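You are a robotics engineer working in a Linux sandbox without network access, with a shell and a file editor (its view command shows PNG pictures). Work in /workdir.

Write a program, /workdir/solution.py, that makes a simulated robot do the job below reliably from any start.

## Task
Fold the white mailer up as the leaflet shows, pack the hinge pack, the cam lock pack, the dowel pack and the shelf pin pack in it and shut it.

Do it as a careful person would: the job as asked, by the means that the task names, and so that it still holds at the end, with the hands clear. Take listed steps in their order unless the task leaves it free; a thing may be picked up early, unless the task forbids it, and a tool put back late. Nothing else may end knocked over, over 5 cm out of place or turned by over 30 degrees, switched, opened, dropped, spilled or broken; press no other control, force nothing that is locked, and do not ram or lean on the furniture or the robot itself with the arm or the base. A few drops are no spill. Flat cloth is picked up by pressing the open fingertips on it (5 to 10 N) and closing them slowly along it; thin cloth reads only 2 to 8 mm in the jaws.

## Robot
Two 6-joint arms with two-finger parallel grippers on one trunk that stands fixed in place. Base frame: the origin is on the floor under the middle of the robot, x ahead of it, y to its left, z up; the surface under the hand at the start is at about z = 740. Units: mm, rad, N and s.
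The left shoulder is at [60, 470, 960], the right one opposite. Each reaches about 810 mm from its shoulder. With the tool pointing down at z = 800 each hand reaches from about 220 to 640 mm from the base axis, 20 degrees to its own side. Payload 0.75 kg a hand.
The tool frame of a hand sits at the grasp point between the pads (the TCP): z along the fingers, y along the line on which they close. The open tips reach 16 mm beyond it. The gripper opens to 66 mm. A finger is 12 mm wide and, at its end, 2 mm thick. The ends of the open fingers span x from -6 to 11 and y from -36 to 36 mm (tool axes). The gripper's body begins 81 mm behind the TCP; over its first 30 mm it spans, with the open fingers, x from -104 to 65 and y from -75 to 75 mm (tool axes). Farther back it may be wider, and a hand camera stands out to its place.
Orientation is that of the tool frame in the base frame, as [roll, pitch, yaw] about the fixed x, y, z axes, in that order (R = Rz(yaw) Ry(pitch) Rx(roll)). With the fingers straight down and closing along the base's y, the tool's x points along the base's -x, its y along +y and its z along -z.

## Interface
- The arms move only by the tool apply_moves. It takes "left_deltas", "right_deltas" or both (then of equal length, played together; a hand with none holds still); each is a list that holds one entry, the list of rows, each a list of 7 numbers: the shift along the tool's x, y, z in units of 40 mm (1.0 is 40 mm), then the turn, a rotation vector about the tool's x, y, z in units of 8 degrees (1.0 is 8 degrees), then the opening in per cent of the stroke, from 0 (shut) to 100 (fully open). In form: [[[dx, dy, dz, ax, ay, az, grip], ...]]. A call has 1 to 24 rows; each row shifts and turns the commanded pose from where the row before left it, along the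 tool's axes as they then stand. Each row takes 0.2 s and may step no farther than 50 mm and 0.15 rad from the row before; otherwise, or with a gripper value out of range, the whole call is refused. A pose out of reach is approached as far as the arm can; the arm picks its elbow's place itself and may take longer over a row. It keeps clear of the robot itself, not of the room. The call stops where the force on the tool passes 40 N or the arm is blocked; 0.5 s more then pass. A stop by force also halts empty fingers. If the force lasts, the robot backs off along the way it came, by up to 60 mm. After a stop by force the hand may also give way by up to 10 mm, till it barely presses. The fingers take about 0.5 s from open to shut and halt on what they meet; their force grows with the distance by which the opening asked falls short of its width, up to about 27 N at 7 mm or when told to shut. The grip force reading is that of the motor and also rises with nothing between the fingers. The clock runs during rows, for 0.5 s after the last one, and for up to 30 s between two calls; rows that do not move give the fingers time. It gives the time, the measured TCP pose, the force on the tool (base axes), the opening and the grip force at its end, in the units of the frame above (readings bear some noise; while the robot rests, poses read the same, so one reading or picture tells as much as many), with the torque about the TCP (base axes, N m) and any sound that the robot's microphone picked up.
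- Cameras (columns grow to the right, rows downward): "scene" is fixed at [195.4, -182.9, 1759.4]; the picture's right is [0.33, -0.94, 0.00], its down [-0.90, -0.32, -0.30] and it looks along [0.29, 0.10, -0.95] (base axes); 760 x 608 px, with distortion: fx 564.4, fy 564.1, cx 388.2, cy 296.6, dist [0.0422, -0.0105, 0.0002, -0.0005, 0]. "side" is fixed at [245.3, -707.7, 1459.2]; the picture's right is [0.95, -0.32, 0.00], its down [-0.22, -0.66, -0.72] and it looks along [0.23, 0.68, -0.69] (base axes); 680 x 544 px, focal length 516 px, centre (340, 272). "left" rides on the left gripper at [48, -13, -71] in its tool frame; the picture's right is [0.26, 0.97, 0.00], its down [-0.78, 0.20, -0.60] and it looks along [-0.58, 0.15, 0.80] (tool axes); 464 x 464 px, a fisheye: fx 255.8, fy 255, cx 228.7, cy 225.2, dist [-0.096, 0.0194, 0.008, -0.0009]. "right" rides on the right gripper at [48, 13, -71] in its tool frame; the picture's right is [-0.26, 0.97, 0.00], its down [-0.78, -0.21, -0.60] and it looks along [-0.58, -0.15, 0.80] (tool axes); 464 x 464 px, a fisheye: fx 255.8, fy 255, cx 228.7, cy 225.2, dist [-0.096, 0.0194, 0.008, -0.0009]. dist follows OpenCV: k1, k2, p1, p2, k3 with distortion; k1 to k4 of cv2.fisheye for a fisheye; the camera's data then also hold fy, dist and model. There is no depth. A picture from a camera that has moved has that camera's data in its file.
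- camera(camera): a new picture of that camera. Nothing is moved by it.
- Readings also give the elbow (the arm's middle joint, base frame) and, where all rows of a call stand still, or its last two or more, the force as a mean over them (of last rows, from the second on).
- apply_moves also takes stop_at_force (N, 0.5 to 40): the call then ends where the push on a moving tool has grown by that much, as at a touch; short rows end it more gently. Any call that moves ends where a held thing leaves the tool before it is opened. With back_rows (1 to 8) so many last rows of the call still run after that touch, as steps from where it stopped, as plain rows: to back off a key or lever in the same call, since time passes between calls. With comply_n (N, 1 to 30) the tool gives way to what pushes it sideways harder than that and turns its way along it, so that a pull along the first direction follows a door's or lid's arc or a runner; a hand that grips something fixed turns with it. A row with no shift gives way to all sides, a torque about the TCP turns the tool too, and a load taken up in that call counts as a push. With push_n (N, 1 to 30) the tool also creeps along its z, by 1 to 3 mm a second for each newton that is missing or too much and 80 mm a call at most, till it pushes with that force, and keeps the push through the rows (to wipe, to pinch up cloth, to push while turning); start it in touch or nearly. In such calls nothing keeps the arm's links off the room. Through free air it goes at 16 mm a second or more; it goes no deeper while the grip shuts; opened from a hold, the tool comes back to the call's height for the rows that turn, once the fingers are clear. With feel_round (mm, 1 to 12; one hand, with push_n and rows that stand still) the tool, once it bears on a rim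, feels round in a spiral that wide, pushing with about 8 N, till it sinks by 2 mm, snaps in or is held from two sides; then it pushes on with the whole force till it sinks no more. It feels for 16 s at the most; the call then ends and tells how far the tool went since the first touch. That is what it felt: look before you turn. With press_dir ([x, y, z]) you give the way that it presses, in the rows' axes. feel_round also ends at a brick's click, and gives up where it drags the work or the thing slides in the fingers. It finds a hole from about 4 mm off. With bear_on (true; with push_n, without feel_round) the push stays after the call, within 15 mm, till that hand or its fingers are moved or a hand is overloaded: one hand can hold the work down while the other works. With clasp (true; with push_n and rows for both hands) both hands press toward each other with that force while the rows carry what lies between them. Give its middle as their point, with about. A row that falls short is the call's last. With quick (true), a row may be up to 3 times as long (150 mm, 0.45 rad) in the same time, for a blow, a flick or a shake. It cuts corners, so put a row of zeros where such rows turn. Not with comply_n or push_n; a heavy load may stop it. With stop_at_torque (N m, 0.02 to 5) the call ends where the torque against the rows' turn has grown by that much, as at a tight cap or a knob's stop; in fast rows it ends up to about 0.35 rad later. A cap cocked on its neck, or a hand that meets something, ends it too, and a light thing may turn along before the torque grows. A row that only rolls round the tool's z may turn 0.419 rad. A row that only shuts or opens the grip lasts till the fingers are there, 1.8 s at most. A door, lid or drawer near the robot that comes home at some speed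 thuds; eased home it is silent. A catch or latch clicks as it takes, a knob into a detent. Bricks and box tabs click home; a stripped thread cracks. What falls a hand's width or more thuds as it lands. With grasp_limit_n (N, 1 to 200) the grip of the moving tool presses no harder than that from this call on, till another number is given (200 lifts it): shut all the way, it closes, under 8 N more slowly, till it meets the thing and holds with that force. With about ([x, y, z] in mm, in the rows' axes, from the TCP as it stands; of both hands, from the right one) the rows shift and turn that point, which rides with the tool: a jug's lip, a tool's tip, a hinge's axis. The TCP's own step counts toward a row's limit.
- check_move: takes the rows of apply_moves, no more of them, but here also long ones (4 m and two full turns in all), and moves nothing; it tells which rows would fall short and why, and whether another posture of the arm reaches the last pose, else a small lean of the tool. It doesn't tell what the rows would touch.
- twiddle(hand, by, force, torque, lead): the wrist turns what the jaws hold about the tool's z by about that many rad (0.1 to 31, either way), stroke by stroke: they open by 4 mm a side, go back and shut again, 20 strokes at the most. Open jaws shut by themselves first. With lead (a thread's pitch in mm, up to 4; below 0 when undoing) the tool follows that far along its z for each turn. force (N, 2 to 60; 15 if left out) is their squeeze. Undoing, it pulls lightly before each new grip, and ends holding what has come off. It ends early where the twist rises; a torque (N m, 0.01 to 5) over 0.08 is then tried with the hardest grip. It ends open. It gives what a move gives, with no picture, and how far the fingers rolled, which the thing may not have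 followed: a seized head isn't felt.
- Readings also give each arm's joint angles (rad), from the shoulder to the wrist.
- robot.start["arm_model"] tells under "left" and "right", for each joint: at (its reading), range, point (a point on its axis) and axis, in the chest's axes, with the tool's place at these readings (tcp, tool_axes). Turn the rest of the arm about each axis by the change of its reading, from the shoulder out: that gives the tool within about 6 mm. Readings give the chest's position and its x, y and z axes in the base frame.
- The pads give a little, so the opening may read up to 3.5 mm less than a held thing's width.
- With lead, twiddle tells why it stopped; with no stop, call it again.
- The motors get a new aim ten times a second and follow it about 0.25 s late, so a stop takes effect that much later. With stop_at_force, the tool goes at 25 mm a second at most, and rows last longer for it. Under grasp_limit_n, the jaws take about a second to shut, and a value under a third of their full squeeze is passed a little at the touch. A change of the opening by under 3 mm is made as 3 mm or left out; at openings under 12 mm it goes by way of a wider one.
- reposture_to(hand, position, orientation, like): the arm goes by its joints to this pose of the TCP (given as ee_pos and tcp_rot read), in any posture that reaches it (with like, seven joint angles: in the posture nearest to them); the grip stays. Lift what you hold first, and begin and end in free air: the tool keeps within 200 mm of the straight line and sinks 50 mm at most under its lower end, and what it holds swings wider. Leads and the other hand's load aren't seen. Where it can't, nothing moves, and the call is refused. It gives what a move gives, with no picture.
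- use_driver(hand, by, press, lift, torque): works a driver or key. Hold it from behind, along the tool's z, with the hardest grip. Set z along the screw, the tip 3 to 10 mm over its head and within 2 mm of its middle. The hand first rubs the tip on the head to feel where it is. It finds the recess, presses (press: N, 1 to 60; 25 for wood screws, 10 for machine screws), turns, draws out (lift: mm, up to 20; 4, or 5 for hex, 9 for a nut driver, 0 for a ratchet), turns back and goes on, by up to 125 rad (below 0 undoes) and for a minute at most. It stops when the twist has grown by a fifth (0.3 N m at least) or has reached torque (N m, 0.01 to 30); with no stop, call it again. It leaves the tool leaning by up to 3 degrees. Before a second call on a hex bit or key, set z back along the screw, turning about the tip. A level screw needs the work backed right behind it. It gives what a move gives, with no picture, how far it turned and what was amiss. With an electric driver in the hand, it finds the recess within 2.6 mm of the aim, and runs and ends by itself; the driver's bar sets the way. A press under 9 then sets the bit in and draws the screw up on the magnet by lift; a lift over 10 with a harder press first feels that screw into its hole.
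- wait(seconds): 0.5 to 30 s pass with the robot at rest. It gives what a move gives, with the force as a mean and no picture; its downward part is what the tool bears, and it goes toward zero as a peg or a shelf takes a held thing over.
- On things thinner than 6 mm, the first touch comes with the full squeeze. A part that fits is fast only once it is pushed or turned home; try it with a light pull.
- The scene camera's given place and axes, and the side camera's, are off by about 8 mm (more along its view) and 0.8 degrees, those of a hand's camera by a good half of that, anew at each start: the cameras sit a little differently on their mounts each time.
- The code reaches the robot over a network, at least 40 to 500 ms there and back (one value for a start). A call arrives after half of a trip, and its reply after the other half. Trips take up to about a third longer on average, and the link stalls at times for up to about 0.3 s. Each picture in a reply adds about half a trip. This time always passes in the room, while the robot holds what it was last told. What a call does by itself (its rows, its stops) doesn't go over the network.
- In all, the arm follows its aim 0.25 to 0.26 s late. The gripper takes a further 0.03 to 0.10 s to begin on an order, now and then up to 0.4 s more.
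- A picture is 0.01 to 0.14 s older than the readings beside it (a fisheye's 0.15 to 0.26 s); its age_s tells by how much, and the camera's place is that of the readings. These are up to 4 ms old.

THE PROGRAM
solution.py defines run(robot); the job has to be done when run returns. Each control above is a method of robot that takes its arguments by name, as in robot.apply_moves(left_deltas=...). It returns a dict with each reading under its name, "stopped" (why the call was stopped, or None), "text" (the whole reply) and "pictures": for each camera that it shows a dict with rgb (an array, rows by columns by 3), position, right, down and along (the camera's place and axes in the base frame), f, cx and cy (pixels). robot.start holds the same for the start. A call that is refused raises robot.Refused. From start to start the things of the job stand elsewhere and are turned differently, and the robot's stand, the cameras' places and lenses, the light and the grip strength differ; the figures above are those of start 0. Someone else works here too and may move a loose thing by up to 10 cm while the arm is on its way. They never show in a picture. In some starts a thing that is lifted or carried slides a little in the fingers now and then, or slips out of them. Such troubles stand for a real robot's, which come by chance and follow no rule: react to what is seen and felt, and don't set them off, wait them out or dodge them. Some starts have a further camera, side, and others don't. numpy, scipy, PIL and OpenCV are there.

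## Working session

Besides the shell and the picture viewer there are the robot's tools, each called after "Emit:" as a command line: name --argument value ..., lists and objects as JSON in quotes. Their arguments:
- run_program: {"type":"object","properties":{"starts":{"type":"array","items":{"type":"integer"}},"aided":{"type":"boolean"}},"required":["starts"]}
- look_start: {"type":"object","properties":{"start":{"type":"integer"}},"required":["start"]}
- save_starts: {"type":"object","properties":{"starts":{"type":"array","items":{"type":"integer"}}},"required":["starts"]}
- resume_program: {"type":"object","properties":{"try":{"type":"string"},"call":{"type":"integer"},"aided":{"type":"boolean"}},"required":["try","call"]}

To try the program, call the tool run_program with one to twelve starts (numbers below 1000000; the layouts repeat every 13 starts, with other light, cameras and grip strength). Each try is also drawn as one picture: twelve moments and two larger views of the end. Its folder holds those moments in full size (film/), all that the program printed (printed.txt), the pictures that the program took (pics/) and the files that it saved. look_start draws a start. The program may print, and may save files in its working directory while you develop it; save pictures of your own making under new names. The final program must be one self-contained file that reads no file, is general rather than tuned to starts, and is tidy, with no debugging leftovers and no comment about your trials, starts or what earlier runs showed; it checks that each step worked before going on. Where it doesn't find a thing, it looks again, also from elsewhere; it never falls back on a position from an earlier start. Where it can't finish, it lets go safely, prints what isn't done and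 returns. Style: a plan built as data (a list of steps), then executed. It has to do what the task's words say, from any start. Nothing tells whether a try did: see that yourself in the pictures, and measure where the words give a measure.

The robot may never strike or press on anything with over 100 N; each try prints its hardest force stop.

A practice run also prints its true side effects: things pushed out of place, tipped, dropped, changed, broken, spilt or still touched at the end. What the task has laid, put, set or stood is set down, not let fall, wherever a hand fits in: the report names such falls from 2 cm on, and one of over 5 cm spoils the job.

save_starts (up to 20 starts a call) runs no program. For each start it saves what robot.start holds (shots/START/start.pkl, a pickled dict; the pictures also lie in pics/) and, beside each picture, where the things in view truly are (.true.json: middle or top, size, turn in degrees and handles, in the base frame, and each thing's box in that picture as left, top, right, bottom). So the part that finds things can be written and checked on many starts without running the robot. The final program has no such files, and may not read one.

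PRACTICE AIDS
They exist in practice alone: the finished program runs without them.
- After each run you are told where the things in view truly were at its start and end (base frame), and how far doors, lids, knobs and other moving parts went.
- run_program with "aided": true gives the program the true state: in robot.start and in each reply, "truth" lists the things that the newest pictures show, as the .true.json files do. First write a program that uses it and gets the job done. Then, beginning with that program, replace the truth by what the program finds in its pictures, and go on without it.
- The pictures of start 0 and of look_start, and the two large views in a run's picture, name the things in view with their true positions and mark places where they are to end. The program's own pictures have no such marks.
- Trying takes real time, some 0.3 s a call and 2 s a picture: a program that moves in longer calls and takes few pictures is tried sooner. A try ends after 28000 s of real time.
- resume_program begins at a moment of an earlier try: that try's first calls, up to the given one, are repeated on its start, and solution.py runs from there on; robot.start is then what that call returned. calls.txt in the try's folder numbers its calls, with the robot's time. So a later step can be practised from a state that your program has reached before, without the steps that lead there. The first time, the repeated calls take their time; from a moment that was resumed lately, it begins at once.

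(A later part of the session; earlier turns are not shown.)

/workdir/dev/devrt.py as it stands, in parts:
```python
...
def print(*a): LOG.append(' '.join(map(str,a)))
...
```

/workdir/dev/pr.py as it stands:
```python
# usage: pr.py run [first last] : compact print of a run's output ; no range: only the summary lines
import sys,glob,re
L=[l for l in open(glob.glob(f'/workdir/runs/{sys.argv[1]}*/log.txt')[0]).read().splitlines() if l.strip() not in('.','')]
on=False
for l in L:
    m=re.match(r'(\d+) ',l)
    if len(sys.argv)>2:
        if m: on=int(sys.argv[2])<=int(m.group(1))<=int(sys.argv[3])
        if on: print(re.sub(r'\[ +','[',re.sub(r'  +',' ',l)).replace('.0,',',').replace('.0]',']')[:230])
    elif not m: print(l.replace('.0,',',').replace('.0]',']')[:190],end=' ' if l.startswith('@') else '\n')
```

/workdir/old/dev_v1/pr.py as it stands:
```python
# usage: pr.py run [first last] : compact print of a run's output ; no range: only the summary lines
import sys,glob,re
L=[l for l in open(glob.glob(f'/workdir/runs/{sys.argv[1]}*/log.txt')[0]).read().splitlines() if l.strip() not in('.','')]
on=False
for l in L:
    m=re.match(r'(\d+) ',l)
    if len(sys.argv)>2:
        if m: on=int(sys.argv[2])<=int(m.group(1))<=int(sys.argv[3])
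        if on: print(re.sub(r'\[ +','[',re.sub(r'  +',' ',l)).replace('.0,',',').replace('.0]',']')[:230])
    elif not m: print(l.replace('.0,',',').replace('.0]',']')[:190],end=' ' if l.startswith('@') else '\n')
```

```bash
cd /workdir; ls runs | tail -12; ls runs/064_start8; python3 dev/pr.py 064_start8; echo; python3 dev/pr.py 064_start8 354 420
```

```text
054_start0
056_start0
057_start0
058_start0
059_start0
060_start0
061_start0
062_start0
063_start1
064_start1
064_start4
064_start8
calls.txt
ck_aside.pkl
ck_back.pkl
ck_cal.pkl
ck_ears.pkl
ck_front.pkl
ck_lears.pkl
ck_lroll.pkl
ck_lwing.pkl
ck_p1.pkl
ck_p2.pkl
ck_p3.pkl
ck_p4.pkl
ck_setfront.pkl
ck_shut.pkl
ck_slid.pkl
ck_sq.pkl
ck_tray.pkl
ck_tuck.pkl
ck_wings.pkl
film
film.png
log.txt
pics
pics.pkl
printed.txt
solution.py
calibration [0.1 1.5 0.7 1.4 3.4 1.5 1.4 1.5 2.2 1.6 1.  3.5 1.2 1.4 1.3 1.2 1.3 0.9 1.1]
@ cal M[311, 79, 741] -127.0 t0  CKPT cal 37
@ aside M[311, 79, 741] -127.0 t0  CKPT aside 54
@ slid M[344, 10, 742] -107.0 t0  CKPT slid 62
@ front M[347, 7, 742] -107.0 t0 lfe=19 rbe=1 rfe=1 CKPT front 78
@ setfront M[346, 8, 742] -106.0 t0 lfe=-21 rbe=1 rfe=-6 CKPT setfront 101
@ back M[347, 12, 742] -105.0 t0 lbe=-1 lfe=-21 rfe=-6 rlw=1 CKPT back 131
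@ sq M[372, 2, 741] -89.0 t0 lfe=-21 rfe=-6 rlw=1 CKPT sq 142
@ lears M[373, 2, 741] -89.0 t0 lfe=81 rfe=-6 rlw=1 CKPT lears 163
@ ears M[373, 2, 741] -89.0 t0 lfe=81 rfe=82 rlw=1 CKPT ears 184
   [203] ['heard: click, click']
@ lroll M[373, -2, 741] -88.0 t0 lfe=90 liw=89 low=90 lwt=90 rbe=77 rfe=81 rlw=1 CKPT lroll 216
   [233] ['heard: click, click']
@ tray M[375, 2, 741] -87.0 t0 lbe=90 liw=90 low=90 lwt=90 lid=7 rbe=90 rfe=90 riw=88 rlw=1 row=90 rwt=91 CKPT tray 246
@ p1 M[375, 2, 741] -87.0 t0 liw=90 low=90 lwt=90 lid=7 rbe=90 riw=88 rlw=1 row=90 rwt=91 CKPT p1 262
@ p2 M[375, 3, 741] -88.0 t0 lbe=90 liw=90 low=90 lwt=90 lid=7 riw=88 rlw=1 row=90 rwt=91 CKPT p2 278
@ p3 M[375, 3, 741] -88.0 t0 liw=90 low=90 lwt=90 lid=7 rbe=90 riw=88 rlw=1 row=90 rwt=91 CKPT p3 293
@ p4 M[375, 3, 741] -88.0 t0 lbe=90 liw=90 low=90 lwt=90 lid=7 riw=88 rlw=1 row=90 rwt=91 CKPT p4 309
@ lwing M[374, 3, 741] -88.0 t0 liw=90 llw=96 low=90 lwt=90 lid=4 riw=88 rlw=1 row=90 rwt=91 CKPT lwing 327
@ wings M[377, 4, 741] -88.0 t0 liw=90 llw=96 low=90 lwt=90 lid=3 riw=89 rlw=95 row=90 rwt=91 tf=50 CKPT wings 354
@ tuck M[377, 3, 741] -87.0 t0 bw=91 fw=89 llw=96 low=90 lwt=90 lid=84 riw=89 rlw=95 row=90 rwt=91 tf=95 CKPT tuck 380
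@ shut M[377, 3, 741] -87.0 t0 bw=91 fw=89 liw=90 llw=96 low=90 lwt=90 lid=91 riw=89 rlw=95 row=90 rwt=91 tf=89 CKPT shut 394

355 hold | l [-97.3 11.7 61.9] e[-3.3 1.7 -1.6] F[0.8 2.1 30.4] o0 M[377, 4, 742] -88.0 t0 bw=89 fw=91 liw=90 llw=96 low=90 lwt=90 lid=3 rlw=95 rwt=91 tf=50
356 over | r [-31. 49.1 205. ] e[-3. -0.2 10.2] F[-1.9 2.1 0.3] o42 M[377, 4, 742] -88.0 t0 bw=89 fw=91 liw=90 llw=96 low=90 lwt=90 lid=3 rlw=95 rwt=91 tf=50
357 tuck | r [-28.6 34.8 182.1] e[-0.6 4.4 6. ] F[-8. 7.5 3. ] o42 M[376, 4, 741] -88.0 t0 bw=90 fw=91 liw=90 llw=96 low=90 lwt=90 lid=10 rlw=95 rwt=91 tf=59
358 tuck | r [-27.7 15.5 162.5] e[0.3 1. -1.3] F[-5.4 5.5 3.9] o42 M[376, 4, 741] -88.0 t0 bw=91 fw=91 liw=90 llw=96 low=90 lwt=90 lid=17 rlw=95 rwt=91 tf=80
359 tuck | r [-28.4 -2.2 143.3] e[-0.4 -2.5 -4.9] F[-3.3 4.5 4.8] o43 M[376, 4, 741] -88.0 t0 bw=91 fw=91 liw=90 llw=96 low=90 lwt=90 lid=29 rlw=95 rwt=91 tf=91
360 tuck | r [-28.3 -14.6 128. ] e[-0.3 -4.6 -3.3] F[-3.8 3.7 3.6] o43 M[376, 4, 741] -88.0 t0 bw=91 fw=91 liw=90 llw=96 low=90 lwt=90 lid=39 rlw=95 rwt=91 tf=92
361 tuck | r [-27.9 -16.8 112.9] e[0.1 -1.3 -2.6] F[-3. -0.1 4.7] o43 M[377, 4, 741] -87.0 t0 bw=91 fw=91 liw=90 llw=96 low=90 lwt=90 lid=45 rlw=95 rwt=91 tf=106
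362 tuck | r [-27.7 -15.7 102.6] e[0.3 1.5 -2.5] F[-6.7 0.9 3. ] o43 M[377, 4, 741] -87.0 t0 bw=91 fw=91 liw=90 llw=96 low=90 lwt=90 lid=50 rlw=95 rwt=91 tf=118
363 tuck | r [-26.8 -16. 98.5] e[1.2 2.2 1.4] F[-6.8 0.7 2.1] o43 M[377, 4, 741] -87.0 t0 bw=91 fw=91 liw=90 llw=96 low=90 lwt=90 lid=52 rlw=95 rwt=91 tf=120
364 tuck | r [-27. -16.9 90.2] e[1. 3.7 -0.1] F[-5.2 -0.6 1.8] o43 M[377, 4, 741] -87.0 t0 bw=91 fw=91 liw=90 llw=96 low=90 lwt=90 lid=58 rlw=95 rwt=91 tf=123
365 tuck | r [-26.2 -20.2 82.4] e[1.8 3.9 -1.3] F[-7.5 2.9 0.5] o43 M[377, 4, 741] -87.0 t0 bw=91 fw=91 liw=90 llw=96 low=90 lwt=90 lid=63 rlw=95 rwt=91 tf=122
366 tuck | r [-25. -23.5 77.9] e[3. 4.3 -0.7] F[-5.6 4.7 0.2] o44 M[377, 4, 741] -87.0 t0 bw=91 fw=91 liw=90 llw=96 low=90 lwt=90 lid=66 rlw=95 rwt=91 tf=119
367 tuck | r [-25.6 -35.1 74.9] e[2.4 -0.8 -1.3] F[-0.7 3.2 2.1] o54 M[377, 4, 741] -87.0 t0 bw=91 fw=90 liw=90 llw=96 low=90 lwt=90 lid=70 rlw=95 rwt=91 tf=103
368 tuck | r [-28.2 -52.9 71.3] e[-0.2 -11.9 -3.9] F[4.7 -2.3 3.2] o66 M[377, 4, 741] -87.0 t0 bw=91 fw=89 liw=90 llw=96 low=90 lwt=90 lid=76 rlw=95 rwt=91 tf=101
369 tuck | r [-30.8 -52.6 70.8] e[-2.8 -8.9 -1.9] F[5.1 -3.2 2.5] o66 M[377, 4, 741] -87.0 t0 bw=91 fw=89 liw=90 llw=96 low=90 lwt=90 lid=78 rlw=95 rwt=91 tf=99
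370 tuck | r [-31. -52.2 66.1] e[-3. -6.6 -1.7] F[3.9 -3.8 3.6] o66 M[377, 4, 741] -87.0 t0 bw=91 fw=89 liw=90 llw=96 low=90 lwt=90 lid=84 rlw=95 rwt=91 tf=95
372 off | r [-29.6 -42.6 142.1] e[-1.6 2.9 -0.7] F[0.2 0.5 -2.9] o66 M[377, 4, 741] -87.0 t0 bw=91 fw=89 llw=96 low=90 lwt=90 lid=84 riw=89 rlw=95 rwt=91 tf=95
374 away | r [246.6 -30.9 152.9] e[-3.4 -0.9 2.9] F[-1.9 3.4 -1.5] o66 M[377, 4, 741] -87.0 t0 bw=91 fw=89 llw=96 low=90 lwt=90 lid=84 riw=89 rlw=95 rwt=91 tf=95
375 let go | l [-250.8 -29.4 151.3] e[-0.8 0.6 1.3] F[0.7 5.1 -0.7] o0 M[377, 3, 741] -87.0 t0 fw=89 llw=96 low=90 lwt=90 lid=84 riw=89 rlw=95 row=90 rwt=91 tf=95
@ tuck M[377, 3, 741] -87.0 t0 bw=91 fw=89 llw=96 low=90 lwt=90 lid=84 riw=89 rlw=95 row=90 rwt=91 tf=95
CKPT tuck 380
381 over | r [17.6 -34.4 78.4] e[-2.4 2.5 0.7] F[-0.7 1.7 2.9] o0 M[377, 3, 741] -87.0 t0 bw=91 fw=89 llw=96 low=90 lwt=90 lid=84 riw=89 rlw=95 row=90 rwt=91 tf=95
382 press | r [19.1 -36.7 71.8] e[-0.9 -0.2 -3.2] F[-0.2 0.2 1.1] o0 M[377, 3, 741] -87.0 t0 bw=91 fw=89 llw=96 low=90 lwt=90 lid=84 riw=89 rlw=95 row=90 rwt=91 tf=95
383 press | r [20.2 -36.8 66.9] e[0.2 0.6 0. ] F[-0.9 1.2 3.7] o0 M[377, 3, 741] -87.0 t0 bw=91 fw=89 llw=96 low=90 lwt=90 lid=85 riw=89 rlw=95 row=90 rwt=91 tf=94
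384 press | r [20.3 -37.2 60.6] e[0.3 0.4 -1.3] F[0.6 1.2 3.9] o0 M[377, 3, 741] -87.0 t0 bw=91 fw=89 llw=96 low=90 lwt=90 lid=89 riw=89 rlw=95 row=90 rwt=91 tf=90
385 press | r [20.8 -37.8 58.8] e[0.8 -0.2 -2.3] F[-2.3 2.5 2.9] o0 M[377, 3, 741] -87.0 t0 bw=91 fw=89 llw=96 low=90 lwt=90 lid=90 riw=89 rlw=95 row=90 rwt=91 tf=89
387 off | r [19.7 -36.6 121.3] e[-0.3 1. 0.2] F[0.1 0.5 -3.2] o0 M[377, 3, 741] -87.0 t0 bw=91 fw=89 llw=96 low=90 lwt=90 lid=91 riw=89 rlw=95 row=90 rwt=91 tf=89
389 away | r [248.8 -27.2 152.4] e[-1.2 2.8 2.4] F[-2.1 4.1 -0.1] o0 M[377, 3, 741] -87.0 t0 bw=91 fw=89 liw=90 llw=96 low=90 lwt=90 lid=91 riw=89 row=90 rwt=91 tf=89
@ shut M[377, 3, 741] -87.0 t0 bw=91 fw=89 liw=90 llw=96 low=90 lwt=90 lid=91 riw=89 rlw=95 row=90 rwt=91 tf=89
CKPT shut 394
```

```bash
cd /workdir; python3 dev/pr.py 064_start4 | tail -8; python3 dev/pr.py 064_start4 352 420
```

```text
@ p1 M[376, -2, 741] -90.0 t0 liw=90 low=90 lwt=89 lid=7 rbe=90 riw=90 rlw=1 row=90 rwt=90 CKPT p1 272
@ p2 M[376, -2, 741] -90.0 t0 lbe=90 liw=90 low=90 lwt=89 lid=7 riw=90 rlw=1 row=90 rwt=90 CKPT p2 287
@ p3 M[365, -12, 741] -84.0 t0 liw=90 low=90 lwt=89 rbe=90 rfe=90 riw=90 rlw=1 row=90 rwt=90 CKPT p3 305
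@ p4 M[365, -12, 741] -84.0 t0 lbe=90 liw=90 low=90 lwt=89 lid=6 rfe=90 riw=90 rlw=1 row=90 rwt=90 CKPT p4 321
@ lwing M[367, -12, 741] -84.0 t0 liw=90 llw=95 low=90 lwt=89 lid=5 rbe=90 riw=90 rlw=1 row=90 rwt=90 CKPT lwing 340
@ wings M[370, -11, 741] -84.0 t0 liw=90 llw=95 low=90 lwt=89 lid=4 rbe=90 riw=90 rlw=96 row=90 rwt=90 tf=52 CKPT wings 367
@ tuck M[327, 191, 783] -87.0 t22 bw=91 fw=90 lfe=90 liw=93 llw=95 low=90 lwt=86 lid=81 riw=90 rlw=89 row=90 rwt=90 tf=98 CKPT tuck 393
@ shut M[294, 395, 783] -89.0 t22 bw=91 fw=90 lfe=90 liw=92 llw=95 low=90 lwt=87 lid=82 riw=90 rlw=89 row=90 rwt=90 tf=97 CKPT shut 407
352 flap ease | r [113.2 10.8 199.5] e[-2.6 -0.7 0.9] F[-2. 4.2 -3. ] o24 M[370, -11, 741] -84.0 t0 bw=89 fw=91 liw=90 llw=95 low=90 lwt=89 lid=5 riw=90 rlw=1 tf=52
353 wing in | r [121.2 79.6 128.6] e[-2. -0.2 1.2] F[-0.5 2.7 1.5] o0 M[370, -11, 741] -84.0 t0 bw=89 fw=91 liw=90 llw=95 low=90 lwt=89 lid=5 rbe=90 rlw=1 rwt=90
354 wing | r [115.7 12.5 118.3] e[-3.2 -4.5 -1. ] F[0.3 5.5 -3.2] o0 M[370, -11, 741] -84.0 t0 fw=91 liw=90 llw=95 low=90 lwt=89 rbe=90 riw=90 rlw=49 row=90 rwt=90
355 wing | r [65.6 21. 129.4] e[-3.1 0.9 3.2] F[-0.1 2.5 -3.9] o0 M[370, -11, 741] -84.0 t0 fw=91 liw=90 low=90 lwt=89 lid=3 riw=90 rlw=123 row=90 rwt=90 tf=52
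356 wing | r [51.6 46. 128.4] e[1.5 2.9 0.7] F[4.1 -4.2 1.8] o0 M[370, -11, 741] -84.0 t0 fw=91 liw=90 low=90 lwt=89 rbe=90 riw=90 rlw=160 rwt=90 tf=52
359 wing back | r [169.5 9.2 147.9] e[-2.1 -0.5 0.2] F[-0.6 3.6 -3.5] o0 M[370, -11, 741] -84.0 t0 bw=89 fw=91 liw=90 llw=95 low=90 lwt=89 lid=4 riw=90 rlw=96 rwt=90
360 away | r [248.2 -30.2 151. ] e[-1.8 -0.2 1. ] F[0.5 4.5 -1.1] o0 M[370, -11, 741] -84.0 t0 bw=89 fw=91 liw=90 llw=95 low=90 lwt=89 lid=4 riw=90 row=90 rwt=90
362 duck out | l [-250. -28.9 148.6] e[-0. 1.1 -1.4] F[2.2 2.1 -0.2] o32 M[370, -11, 741] -84.0 t0 liw=90 llw=95 low=90 lwt=89 rbe=90 riw=90 rlw=96 row=90 rwt=90 tf=52
@ wings M[370, -11, 741] -84.0 t0 liw=90 llw=95 low=90 lwt=89 lid=4 rbe=90 riw=90 rlw=96 row=90 rwt=90 tf=52
CKPT wings 367
368 hold | l [-95.8 10.7 60.8] e[-1.8 0.7 -2.7] F[2.8 1.2 27.6] o0 M[370, -11, 744] -84.0 t1 bw=89 fw=91 liw=85 llw=95 low=90 lwt=95 lid=4 rlw=96 rwt=90 tf=52
369 over | r [-30.7 44.5 199.1] e[-2.7 -1.2 6. ] F[-4.8 4.3 0.9] o42 M[369, -11, 743] -84.0 t1 bw=89 fw=91 liw=85 llw=95 low=90 lwt=95 lid=4 rlw=96 rwt=90 tf=52
370 tuck | r [-29.8 31.7 178.7] e[-1.8 1.3 2.7] F[-6.9 7.1 4.5] o42 M[369, -11, 742] -84.0 t1 bw=89 fw=91 liw=85 llw=95 low=90 lwt=95 lid=10 rlw=96 rwt=90 tf=65
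371 tuck | r [-28.7 14.2 162.5] e[-0.7 -0.3 -1.2] F[-5.2 6.7 3.3] o42 M[369, -11, 742] -84.0 t0 bw=90 fw=91 liw=85 llw=95 low=90 lwt=95 lid=18 rlw=96 rwt=90 tf=79
372 tuck | r [-28. -2.9 143.9] e[0. -3.2 -4.3] F[-5.5 4.1 5.2] o42 M[369, -11, 741] -84.0 t0 bw=91 fw=91 liw=85 llw=95 low=90 lwt=95 lid=28 rlw=96 rwt=90 tf=89
373 tuck | r [-28.3 -13.1 130.1] e[-0.3 -3.1 -1.1] F[-3.7 3.8 3.7] o42 M[369, -11, 741] -84.0 t0 bw=91 fw=91 liw=85 llw=95 low=90 lwt=95 lid=36 rlw=96 rwt=90 tf=93
374 tuck | r [-27.9 -15.3 113.7] e[0.1 0.2 -1.8] F[-4.1 -0.5 5.1] o42 M[369, -11, 741] -84.0 t0 bw=91 fw=91 liw=85 llw=95 low=90 lwt=95 lid=44 rlw=96 rwt=90 tf=109
375 tuck | r [-27.6 -15.7 103.2] e[0.4 1.4 -1.8] F[-6.3 1.1 2.9] o42 M[369, -11, 741] -84.0 t0 bw=91 fw=91 liw=85 llw=95 low=90 lwt=95 lid=49 rlw=96 rwt=90 tf=119
376 tuck | r [-25.1 -11. 100.6] e[2.9 7.2 3.4] F[-5.2 1.1 4.7] o40 M[369, -11, 741] -84.0 t0 bw=91 fw=91 liw=85 llw=95 low=90 lwt=95 lid=46 rlw=96 rwt=90 tf=129
377 tuck | r [-25.3 -14.5 94.2] e[2.7 6.1 3.9] F[-3.1 1.4 5.4] o41 M[369, -11, 741] -84.0 t0 bw=91 fw=91 liw=85 llw=95 low=90 lwt=95 lid=52 rlw=96 rwt=90 tf=129
378 tuck | r [-25.2 -20.4 82.5] e[2.8 3.7 -1.2] F[-4.5 2.3 4.7] o41 M[369, -11, 741] -84.0 t0 bw=91 fw=91 liw=85 llw=95 low=90 lwt=95 lid=63 rlw=96 rwt=90 tf=128
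379 tuck | r [-24.8 -23.8 74.4] e[3.2 4. -4.2] F[-7.1 6.8 0.7] o41 M[369, -11, 741] -84.0 t0 bw=91 fw=91 liw=85 llw=95 low=90 lwt=95 lid=69 rlw=96 rwt=90 tf=126
380 tuck | r [-26.6 -45.5 68. ] e[1.4 -11.2 -8.2] F[1.3 1.7 1.5] o55 M[369, -11, 741] -84.0 t0 bw=91 fw=90 liw=85 llw=95 low=90 lwt=95 lid=77 rlw=96 rwt=90 tf=100
381 tuck | r [-29.4 -52.5 69.1] e[-1.4 -11.4 -6.1] F[2.8 0. 1.4] o66 M[369, -10, 741] -84.0 t0 bw=91 fw=90 liw=85 llw=95 low=90 lwt=95 lid=76 rlw=96 rwt=90 tf=101
382 tuck | r [-30.7 -51.8 72.7] e[-2.7 -8.1 -0. ] F[4.3 -2.7 1.8] o66 M[369, -10, 741] -84.0 t0 bw=91 fw=90 liw=85 llw=95 low=90 lwt=95 lid=76 rlw=96 rwt=90 tf=101
383 tuck | r [-30. -49.7 68.1] e[-2. -4.1 0.3] F[3.5 -3.9 3.6] o66 M[369, -10, 741] -84.0 t0 bw=91 fw=90 liw=85 llw=95 low=90 lwt=95 lid=81 rlw=96 rwt=90 tf=98
385 off | r [-29.6 -45.4 141.1] e[-1.6 0.1 -1.7] F[0.4 0.1 -3.3] o66 M[369, -10, 741] -84.0 t0 bw=91 fw=90 liw=85 llw=95 low=90 lwt=95 lid=81 rlw=96 rwt=90 tf=98
387 away | r [247.7 -29. 151.6] e[-2.3 1. 1.6] F[-1.2 4.1 -0.6] o66 M[369, -10, 741] -84.0 t0 bw=91 fw=90 liw=85 llw=95 low=90 lwt=95 lid=81 rlw=96 rwt=90 tf=98
388 let go | l [-249.4 -30. 148. ] e[0.6 0. -2. ] F[1.4 3.6 -2.1] o0 M[322, 174, 794] -85.0 t28 bw=91 fw=90 liw=94 llw=95 low=90 lwt=85 lid=81 riw=90 rlw=89 tf=98
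@ tuck M[327, 191, 783] -87.0 t22 bw=91 fw=90 lfe=90 liw=93 llw=95 low=90 lwt=86 lid=81 riw=90 rlw=89 row=90 rwt=90 tf=98
CKPT tuck 393
394 over | r [51.1 -51.7 91.7] e[-2.3 -0.1 13.2] F[3.3 -1. 3.8] o0 M[327, 192, 784] -86.0 t22 bw=91 fw=90 lfe=90 liw=93 llw=95 low=90 lwt=86 lid=82 riw=90 rlw=89 row=90 rwt=90 tf=97
395 press | r [50.1 -50.5 90.7] e[-2.5 1. 19.5] F[2.7 -1. 3.5] o0 M[328, 193, 784] -86.0 t22 bw=91 fw=90 lfe=90 liw=93 llw=95 low=90 lwt=86 lid=82 riw=90 rlw=89 row=90 rwt=90 tf=97
396 press | r [46.9 -49.7 91.4] e[-4.7 2.2 27.8] F[1.8 -0.2 2.5] o0 M[328, 193, 784] -86.0 t22 bw=91 fw=90 lfe=90 liw=93 llw=95 low=90 lwt=87 lid=82 riw=90 rlw=89 row=90 rwt=90 tf=97
397 press | r [44.3 -48.5 92.7] e[-6.8 3.3 33.7] F[1. -0.6 1. ] o0 M[328, 193, 784] -86.0 t22 bw=91 fw=90 lfe=90 liw=93 llw=95 low=90 lwt=87 lid=82 riw=90 rlw=89 row=90 rwt=90 tf=97
398 press | r [43.9 -49.2 92.2] e[-7.2 2.6 34. ] F[-0.4 0.7 1. ] o0 M[328, 193, 784] -86.0 t22 bw=91 fw=90 lfe=90 liw=93 llw=95 low=90 lwt=87 lid=82 riw=90 rlw=89 row=90 rwt=90 tf=97
400 off | r [56.8 -54.5 115.5] e[-1.3 0.6 -1.3] F[-3.4 2. -3. ] o0 M[328, 192, 784] -86.0 t22 bw=91 fw=90 lfe=90 liw=92 llw=95 low=90 lwt=87 lid=82 riw=90 rlw=89 row=90 rwt=90 tf=97
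402 away | r [248. -30.1 149. ] e[-2. -0.1 -1. ] F[-4.3 3.5 -1.2] o0 M[329, 192, 784] -86.0 t22 bw=91 fw=90 lfe=90 liw=92 llw=95 low=90 lwt=87 lid=82 riw=90 rlw=89 row=90 rwt=90 tf=97
@ shut M[294, 395, 783] -89.0 t22 bw=91 fw=90 lfe=90 liw=92 llw=95 low=90 lwt=87 lid=82 riw=90 rlw=89 row=90 rwt=90 tf=97
CKPT shut 407
```

```bash
cd /workdir; ls runs/064_start8/pics | head -12; ls runs/064_start8/pics | wc -l; cat runs/064_start8/pics/*_scene.json | head -c 700; echo; sed -n 1,12p runs/064_start8/calls.txt | cut -c1-160; tail -3 runs/064_start8/calls.txt | cut -c1-160; du -sh runs; df -h /workdir | tail -1; cat old/dev_v1/steps.py | sed -n 1,60p
```

```text
000_left.json
000_left.png
000_right.json
000_right.png
000_scene.json
000_scene.png
000_side.json
000_side.png
003_scene.json
003_scene.png
004_side.json
004_side.png
234
{"position": [62.2, 124.9, 1736.3], "right": [-0.1808, -0.9835, 0.0], "down": [-0.923, 0.1697, -0.3453], "along": [0.3396, -0.0624, -0.9385], "f": 679.6, "cx": 388.2, "cy": 296.6, "fy": 679.3, "dist": [0.0422, -0.0105, 0.0002, -0.0005, 0], "model": "radial", "age_s": 0.087}{"position": [62.2, 124.9, 1736.3], "right": [-0.1808, -0.9835, 0.0], "down": [-0.923, 0.1697, -0.3453], "along": [0.3396, -0.0624, -0.9385], "f": 679.6, "cx": 388.2, "cy": 296.6, "fy": 679.3, "dist": [0.0422, -0.0105, 0.0002, -0.0005, 0], "model": "radial", "age_s": 0.09}{"position": [62.2, 124.9, 1736.3], "right": [-0.1808, -0.9835, 0.0], "down": [-0.923, 0.1697, -0.3453], "along": [0.3396, -0.0624, -0.9385], "f": 679.6,
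1 1.6 s reposture_to
2 3.5 s reposture_to
3 3.5 s camera
4 4.2 s camera
5 6.9 s apply_moves
6 7.0 s camera
7 9.6 s apply_moves
8 9.7 s camera
9 11.5 s apply_moves
10 11.5 s camera
11 14.9 s apply_moves
12 15.0 s camera
392 960.5 s camera
393 960.6 s camera
394 960.7 s camera
1.3G	runs
/dev/vda        252G  3.2G   79G   4% /
# ---------------------------------------------------------------- folding
OTHER = {'left': 'right', 'right': 'left'}
CHISEL = np.array([(x, y, 0) for x in (-5.0, 5.0) for y in (0.0, 2.0)])
END = {'front': -1.0, 'back': 1.0}
OUT, BACK = np.array([1.0, 0, 0]), np.array([0, 1.0, 0])


def leaning(degrees, toward):
    """The direction from the finger ends to the wrist, so far from upright."""
    a = np.radians(degrees)
    return np.cos(a) * UP + np.sin(a) * unit(toward)


class Side:
    """The mailer as one hand sees it: x outward on that hand's side, y toward the lid, z above the table."""

    def __init__(self, mailer, hand):
        self.hand, self.origin = hand, np.array([mailer.x, mailer.y, TABLE])
        self.axes = rz(mailer.yaw) @ np.diag([SIDE[hand], 1.0, 1.0])

    def way(self, point, wrist, camera, grip=0.0, finger=None, pace=30.0, press=None, force=0.0):
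        """Brings the finger ends, or the end of the finger on one side, to a point. With press, it is the
        corner that leads in that direction, and the hand pushes that way with the force."""
        R = aimed(-self.axes @ np.asarray(wrist, float), self.axes @ np.asarray(camera, float))
        p, push = self.origin + self.axes @ np.asarray(point, float), np.zeros(3)
        signs = (1, -1) if finger is None else (np.sign(R[:, 1] @ self.axes @ np.asarray(finger, float)),)
        if finger is not None:
            p = p - R[:, 1] * signs[0] * grip / 2
        if press is not None:
            direction = self.axes @ unit(press)
            p = p - direction * max(np.max(CHISEL * [1, s, 1] @ R.T @ direction) for s in signs)
            push = force * direction
        return Way(p, R, grip, pace, push)

    def spatula(self, point, elevation, heading, pace=10.0, press=None, force=0.0):
        """The lower finger of the open hand, held flat."""
        wrist = leaning(90 - elevation, rz(np.radians(heading)) @ OUT)
        return self.way(point, wrist, np.cross(wrist, UP), 60.0, -UP, pace, press, force)


def on_panel(panel, folds, x, y, face=-1.0):
    """A point on a panel's outer (-1) or inner (1) face as a hand's side sees it, and the direction into the card."""
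    shape = Mailer(0, 0, 0, folds)
    return shape.at((x, y, face * CARD / 2), panel) - TABLE * UP, shape.along(UP, panel)


def backed(way, distance, pace=30.0):
    """The same pose, drawn back along the fingers."""
    return Way(way.p - distance * way.R[:, 2], way.R, way.grip, pace)


def lifted(way, height, pace=30.0):
    return Way(way.p + height * UP, way.R, way.grip, pace)


class Job:
    def __init__(self, body, mailer):
        self.body, self.mailer, self.packs = body, mailer, {}

    def side(self, hand):
```

```bash
cd /workdir; python3 - <<'E'
import pickle,json,glob
P=pickle.load(open('runs/064_start8/pics.pkl','rb'))
p=P[-1]
print(p['n'],p['cam'],p['pic'].keys())
for k,t in p['truth'].items(): print(k,t)
import cv2,numpy as np
f=sorted(glob.glob('runs/064_start8/pics/*scene.png'))[-1]; print(f)
print(np.abs(cv2.imread(f)[...,::-1].astype(int)-p['pic']['rgb']).max())
E
cat runs/064_start8/printed.txt | tail -5
```

```text
394 scene dict_keys(['position', 'right', 'down', 'along', 'f', 'cx', 'cy', 'fy', 'dist', 'model', 'age_s', 'rgb'])
white mailer {'name': 'white mailer', 'centre': [377.0, 3.0, 741.0], 'size': [196.0, 113.0, 3.0], 'yaw': -87.0, 'tilt': 0, 'foot_top_z': [740.0, 743.0]}
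right wall top {'name': 'white mailer right wall top', 'centre': [381.0, -92.0, 800.0], 'moves': 'turns', 'axis': [-1.0, -0.04, 0.0], 'pivot': [382.0, -96.0, 800.0], 'now': 90.7, 'shut_open': [90.0, 0.0]}
left wall top {'name': 'white mailer left wall top', 'centre': [373.0, 98.0, 801.0], 'moves': 'turns', 'axis': [1.0, 0.04, 0.0], 'pivot': [373.0, 102.0, 800.0], 'now': 89.7, 'shut_open': [90.0, 0.0]}
right outer wall {'name': 'white mailer right outer wall', 'centre': [382.0, -95.0, 771.0], 'moves': 'turns', 'axis': [-1.0, -0.04, 0.0], 'pivot': [381.0, -95.0, 741.0], 'now': 89.5, 'shut_open': [90.0, 0.0]}
left outer wall {'name': 'white mailer left outer wall', 'centre': [373.0, 101.0, 771.0], 'moves': 'turns', 'axis': [1.0, 0.04, 0.0], 'pivot': [373.0, 101.0, 741.0], 'now': 89.5, 'shut_open': [90.0, 0.0]}
right inner wall {'name': 'white mailer right inner wall', 'centre': [381.0, -88.0, 771.0], 'handles': [[381.0, -88.0, 750.0]], 'moves': 'turns', 'axis': [-1.0, -0.04, 0.0], 'pivot': [381.0, -89.0, 800.0], 'now': 88.6, 'shut_open': [90.0, 0.0]}
left inner wall {'name': 'white mailer left inner wall', 'centre': [373.0, 94.0, 772.0], 'handles': [[373.0, 94.0, 750.0]], 'moves': 'turns', 'axis': [1.0, 0.04, 0.0], 'pivot': [373.0, 95.0, 801.0], 'now': 89.6, 'shut_open': [90.0, 0.0]}
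right lid wing {'name': 'white mailer right lid wing', 'centre': [381.0, -82.0, 777.0], 'handles': [[370.0, -81.0, 756.0]], 'moves': 'turns', 'axis': [1.0, 0.04, 0.04], 'pivot': [383.0, -84.0, 799.0], 'now': 94.8, 'shut_open': [90.0, 0.0]}
left lid wing {'name': 'white mailer left lid wing', 'centre': [374.0, 88.0, 777.0], 'handles': [[363.0, 85.0, 756.0]], 'moves': 'turns', 'axis': [-1.0, -0.04, -0.04], 'pivot': [375.0, 90.0, 799.0], 'now': 96.2, 'shut_open': [90.0, 0.0]}
lid {'name': 'white mailer lid', 'centre': [377.0, 3.0, 799.0], 'moves': 'turns', 'axis': [0.04, -1.0, 0.0], 'pivot': [432.0, 5.0, 800.0], 'now': 90.8, 'shut_open': [90.0, 0.0]}
tuck flap {'name': 'white mailer tuck flap', 'centre': [323.0, 1.0, 770.0], 'handles': [[324.0, 1.0, 752.0]], 'moves': 'turns', 'axis': [0.04, -1.0, 0.0], 'pivot': [323.0, 1.0, 797.0], 'now': 88.8, 'shut_open': [90.0, 0.0]}
front wall {'name': 'white mailer front wall', 'centre': [320.0, 0.0, 771.0], 'moves': 'turns', 'axis': [-0.04, 1.0, 0.0], 'pivot': [321.0, 0.0, 741.0], 'now': 89.2, 'shut_open': [90.0, 0.0]}
back wall {'name': 'white mailer back wall', 'centre': [433.0, 5.0, 771.0], 'moves': 'turns', 'axis': [0.04, -1.0, 0.0], 'pivot': [434.0, 5.0, 741.0], 'now': 91.2, 'shut_open': [90.0, 0.0]}
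runs/064_start8/pics/436_scene.png
0
CKPT shut 394
```

```bash
cd /workdir; python3 dev/pr.py 064_start4 286 305 | cut -c1-150; cat runs/064_start4/printed.txt | tail; python3 - <<'E'
import pickle
for s in (1,4,8):
    c=pickle.load(open(f'/workdir/runs/064_start{s}/ck_aside.pkl','rb'))
    print(s,{k:[round(float(x),2) for x in v[1]] for k,v in c['state']['packs'].items()})
E
```

```text
288 above | l [-342.1 66.8 60.7] e[-0.1 2.8 -1.3] F[0.6 0.3 1.7] o60 M[376, -2, 741] -90.0 t0 liw=90 low=90 lwt=89 lid=7 riw=90 rlw=1 row=90 rwt=90
290 above | l [-294.7 117.6 61.9] e[0.2 2.9 -0.1] F[0.3 0.8 2.2] o60 M[376, -2, 741] -90.0 t0 liw=90 low=90 lwt=89 lid=7 riw=90 rlw=1 row=90 rwt=90
292 grip | l [-295.2 116.6 14.2] e[0.4 0.2 -4.8] F[2.6 6.2 -3.8] o39 M[376, -2, 741] -90.0 t0 liw=90 low=90 lwt=89 lid=7 riw=90 rlw=1 row=90 rwt=90
295 carry | l [-25.8 1.9 38.2] e[1.7 -1.1 -1.6] F[-4.1 -2.6 1. ] o39 M[364, -12, 741] -84.0 t0 bw=90 fw=91 liw=90 low=90 lwt=89 lid=6 riw=90 row=90 rw
296 down | l [-25.7 4.2 31. ] e[1.8 1.2 -0.8] F[0.7 0.7 4.1] o39 M[365, -12, 741] -84.0 t0 bw=90 fw=91 liw=90 low=90 lwt=89 lid=6 riw=90 row=90 rwt=90
297 release | l [-27.1 -21. 88.5] e[0.4 1. -3.5] F[5.3 3.5 -1.9] o49 M[365, -12, 741] -84.0 t0 bw=90 fw=91 liw=90 low=90 lwt=89 lid=6 riw=90 rwt=90
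300 away | l [-249.9 -28.3 148.5] e[0.1 1.7 -1.5] F[1.5 3.7 -1.1] o49 M[365, -12, 741] -84.0 t0 liw=90 low=90 lwt=89 rbe=90 riw=90 rlw=1 row=90 rwt=90
@ p3 M[365, -12, 741] -84.0 t0 liw=90 low=90 lwt=89 rbe=90 rfe=90 riw=90 rlw=1 row=90 rwt=90
CKPT p3 305
CKPT shut 407
1 {'hinge pack': [300.0, 440.0, 1.69, 0.0, 1.0], 'dowel pack': [427.29, -361.2, 0.98, 0.0, 0.85], 'cam lock pack': [460.0, 340.0, 4.63, 0.0, 1.0], 'shelf pin pack': [540.0, -340.0, 2.02, 0.0, 1.0]}
4 {'hinge pack': [280.0, 420.0, 3.74, 0.0, 1.0], 'dowel pack': [420.0, -360.0, 1.68, 0.0, 1.0], 'cam lock pack': [440.0, 340.0, 3.18, 0.0, 1.0], 'shelf pin pack': [540.0, -340.0, 2.84, 0.0, 1.0]}
8 {'hinge pack': [430.48, 450.07, -0.94, 0.0, 0.96], 'dowel pack': [420.0, -340.0, 4.57, 0.0, 1.0], 'cam lock pack': [457.35, 339.83, -1.15, 0.0, 1.15], 'shelf pin pack': [540.0, -340.0, 2.71, 0.0, 1.0]}
```

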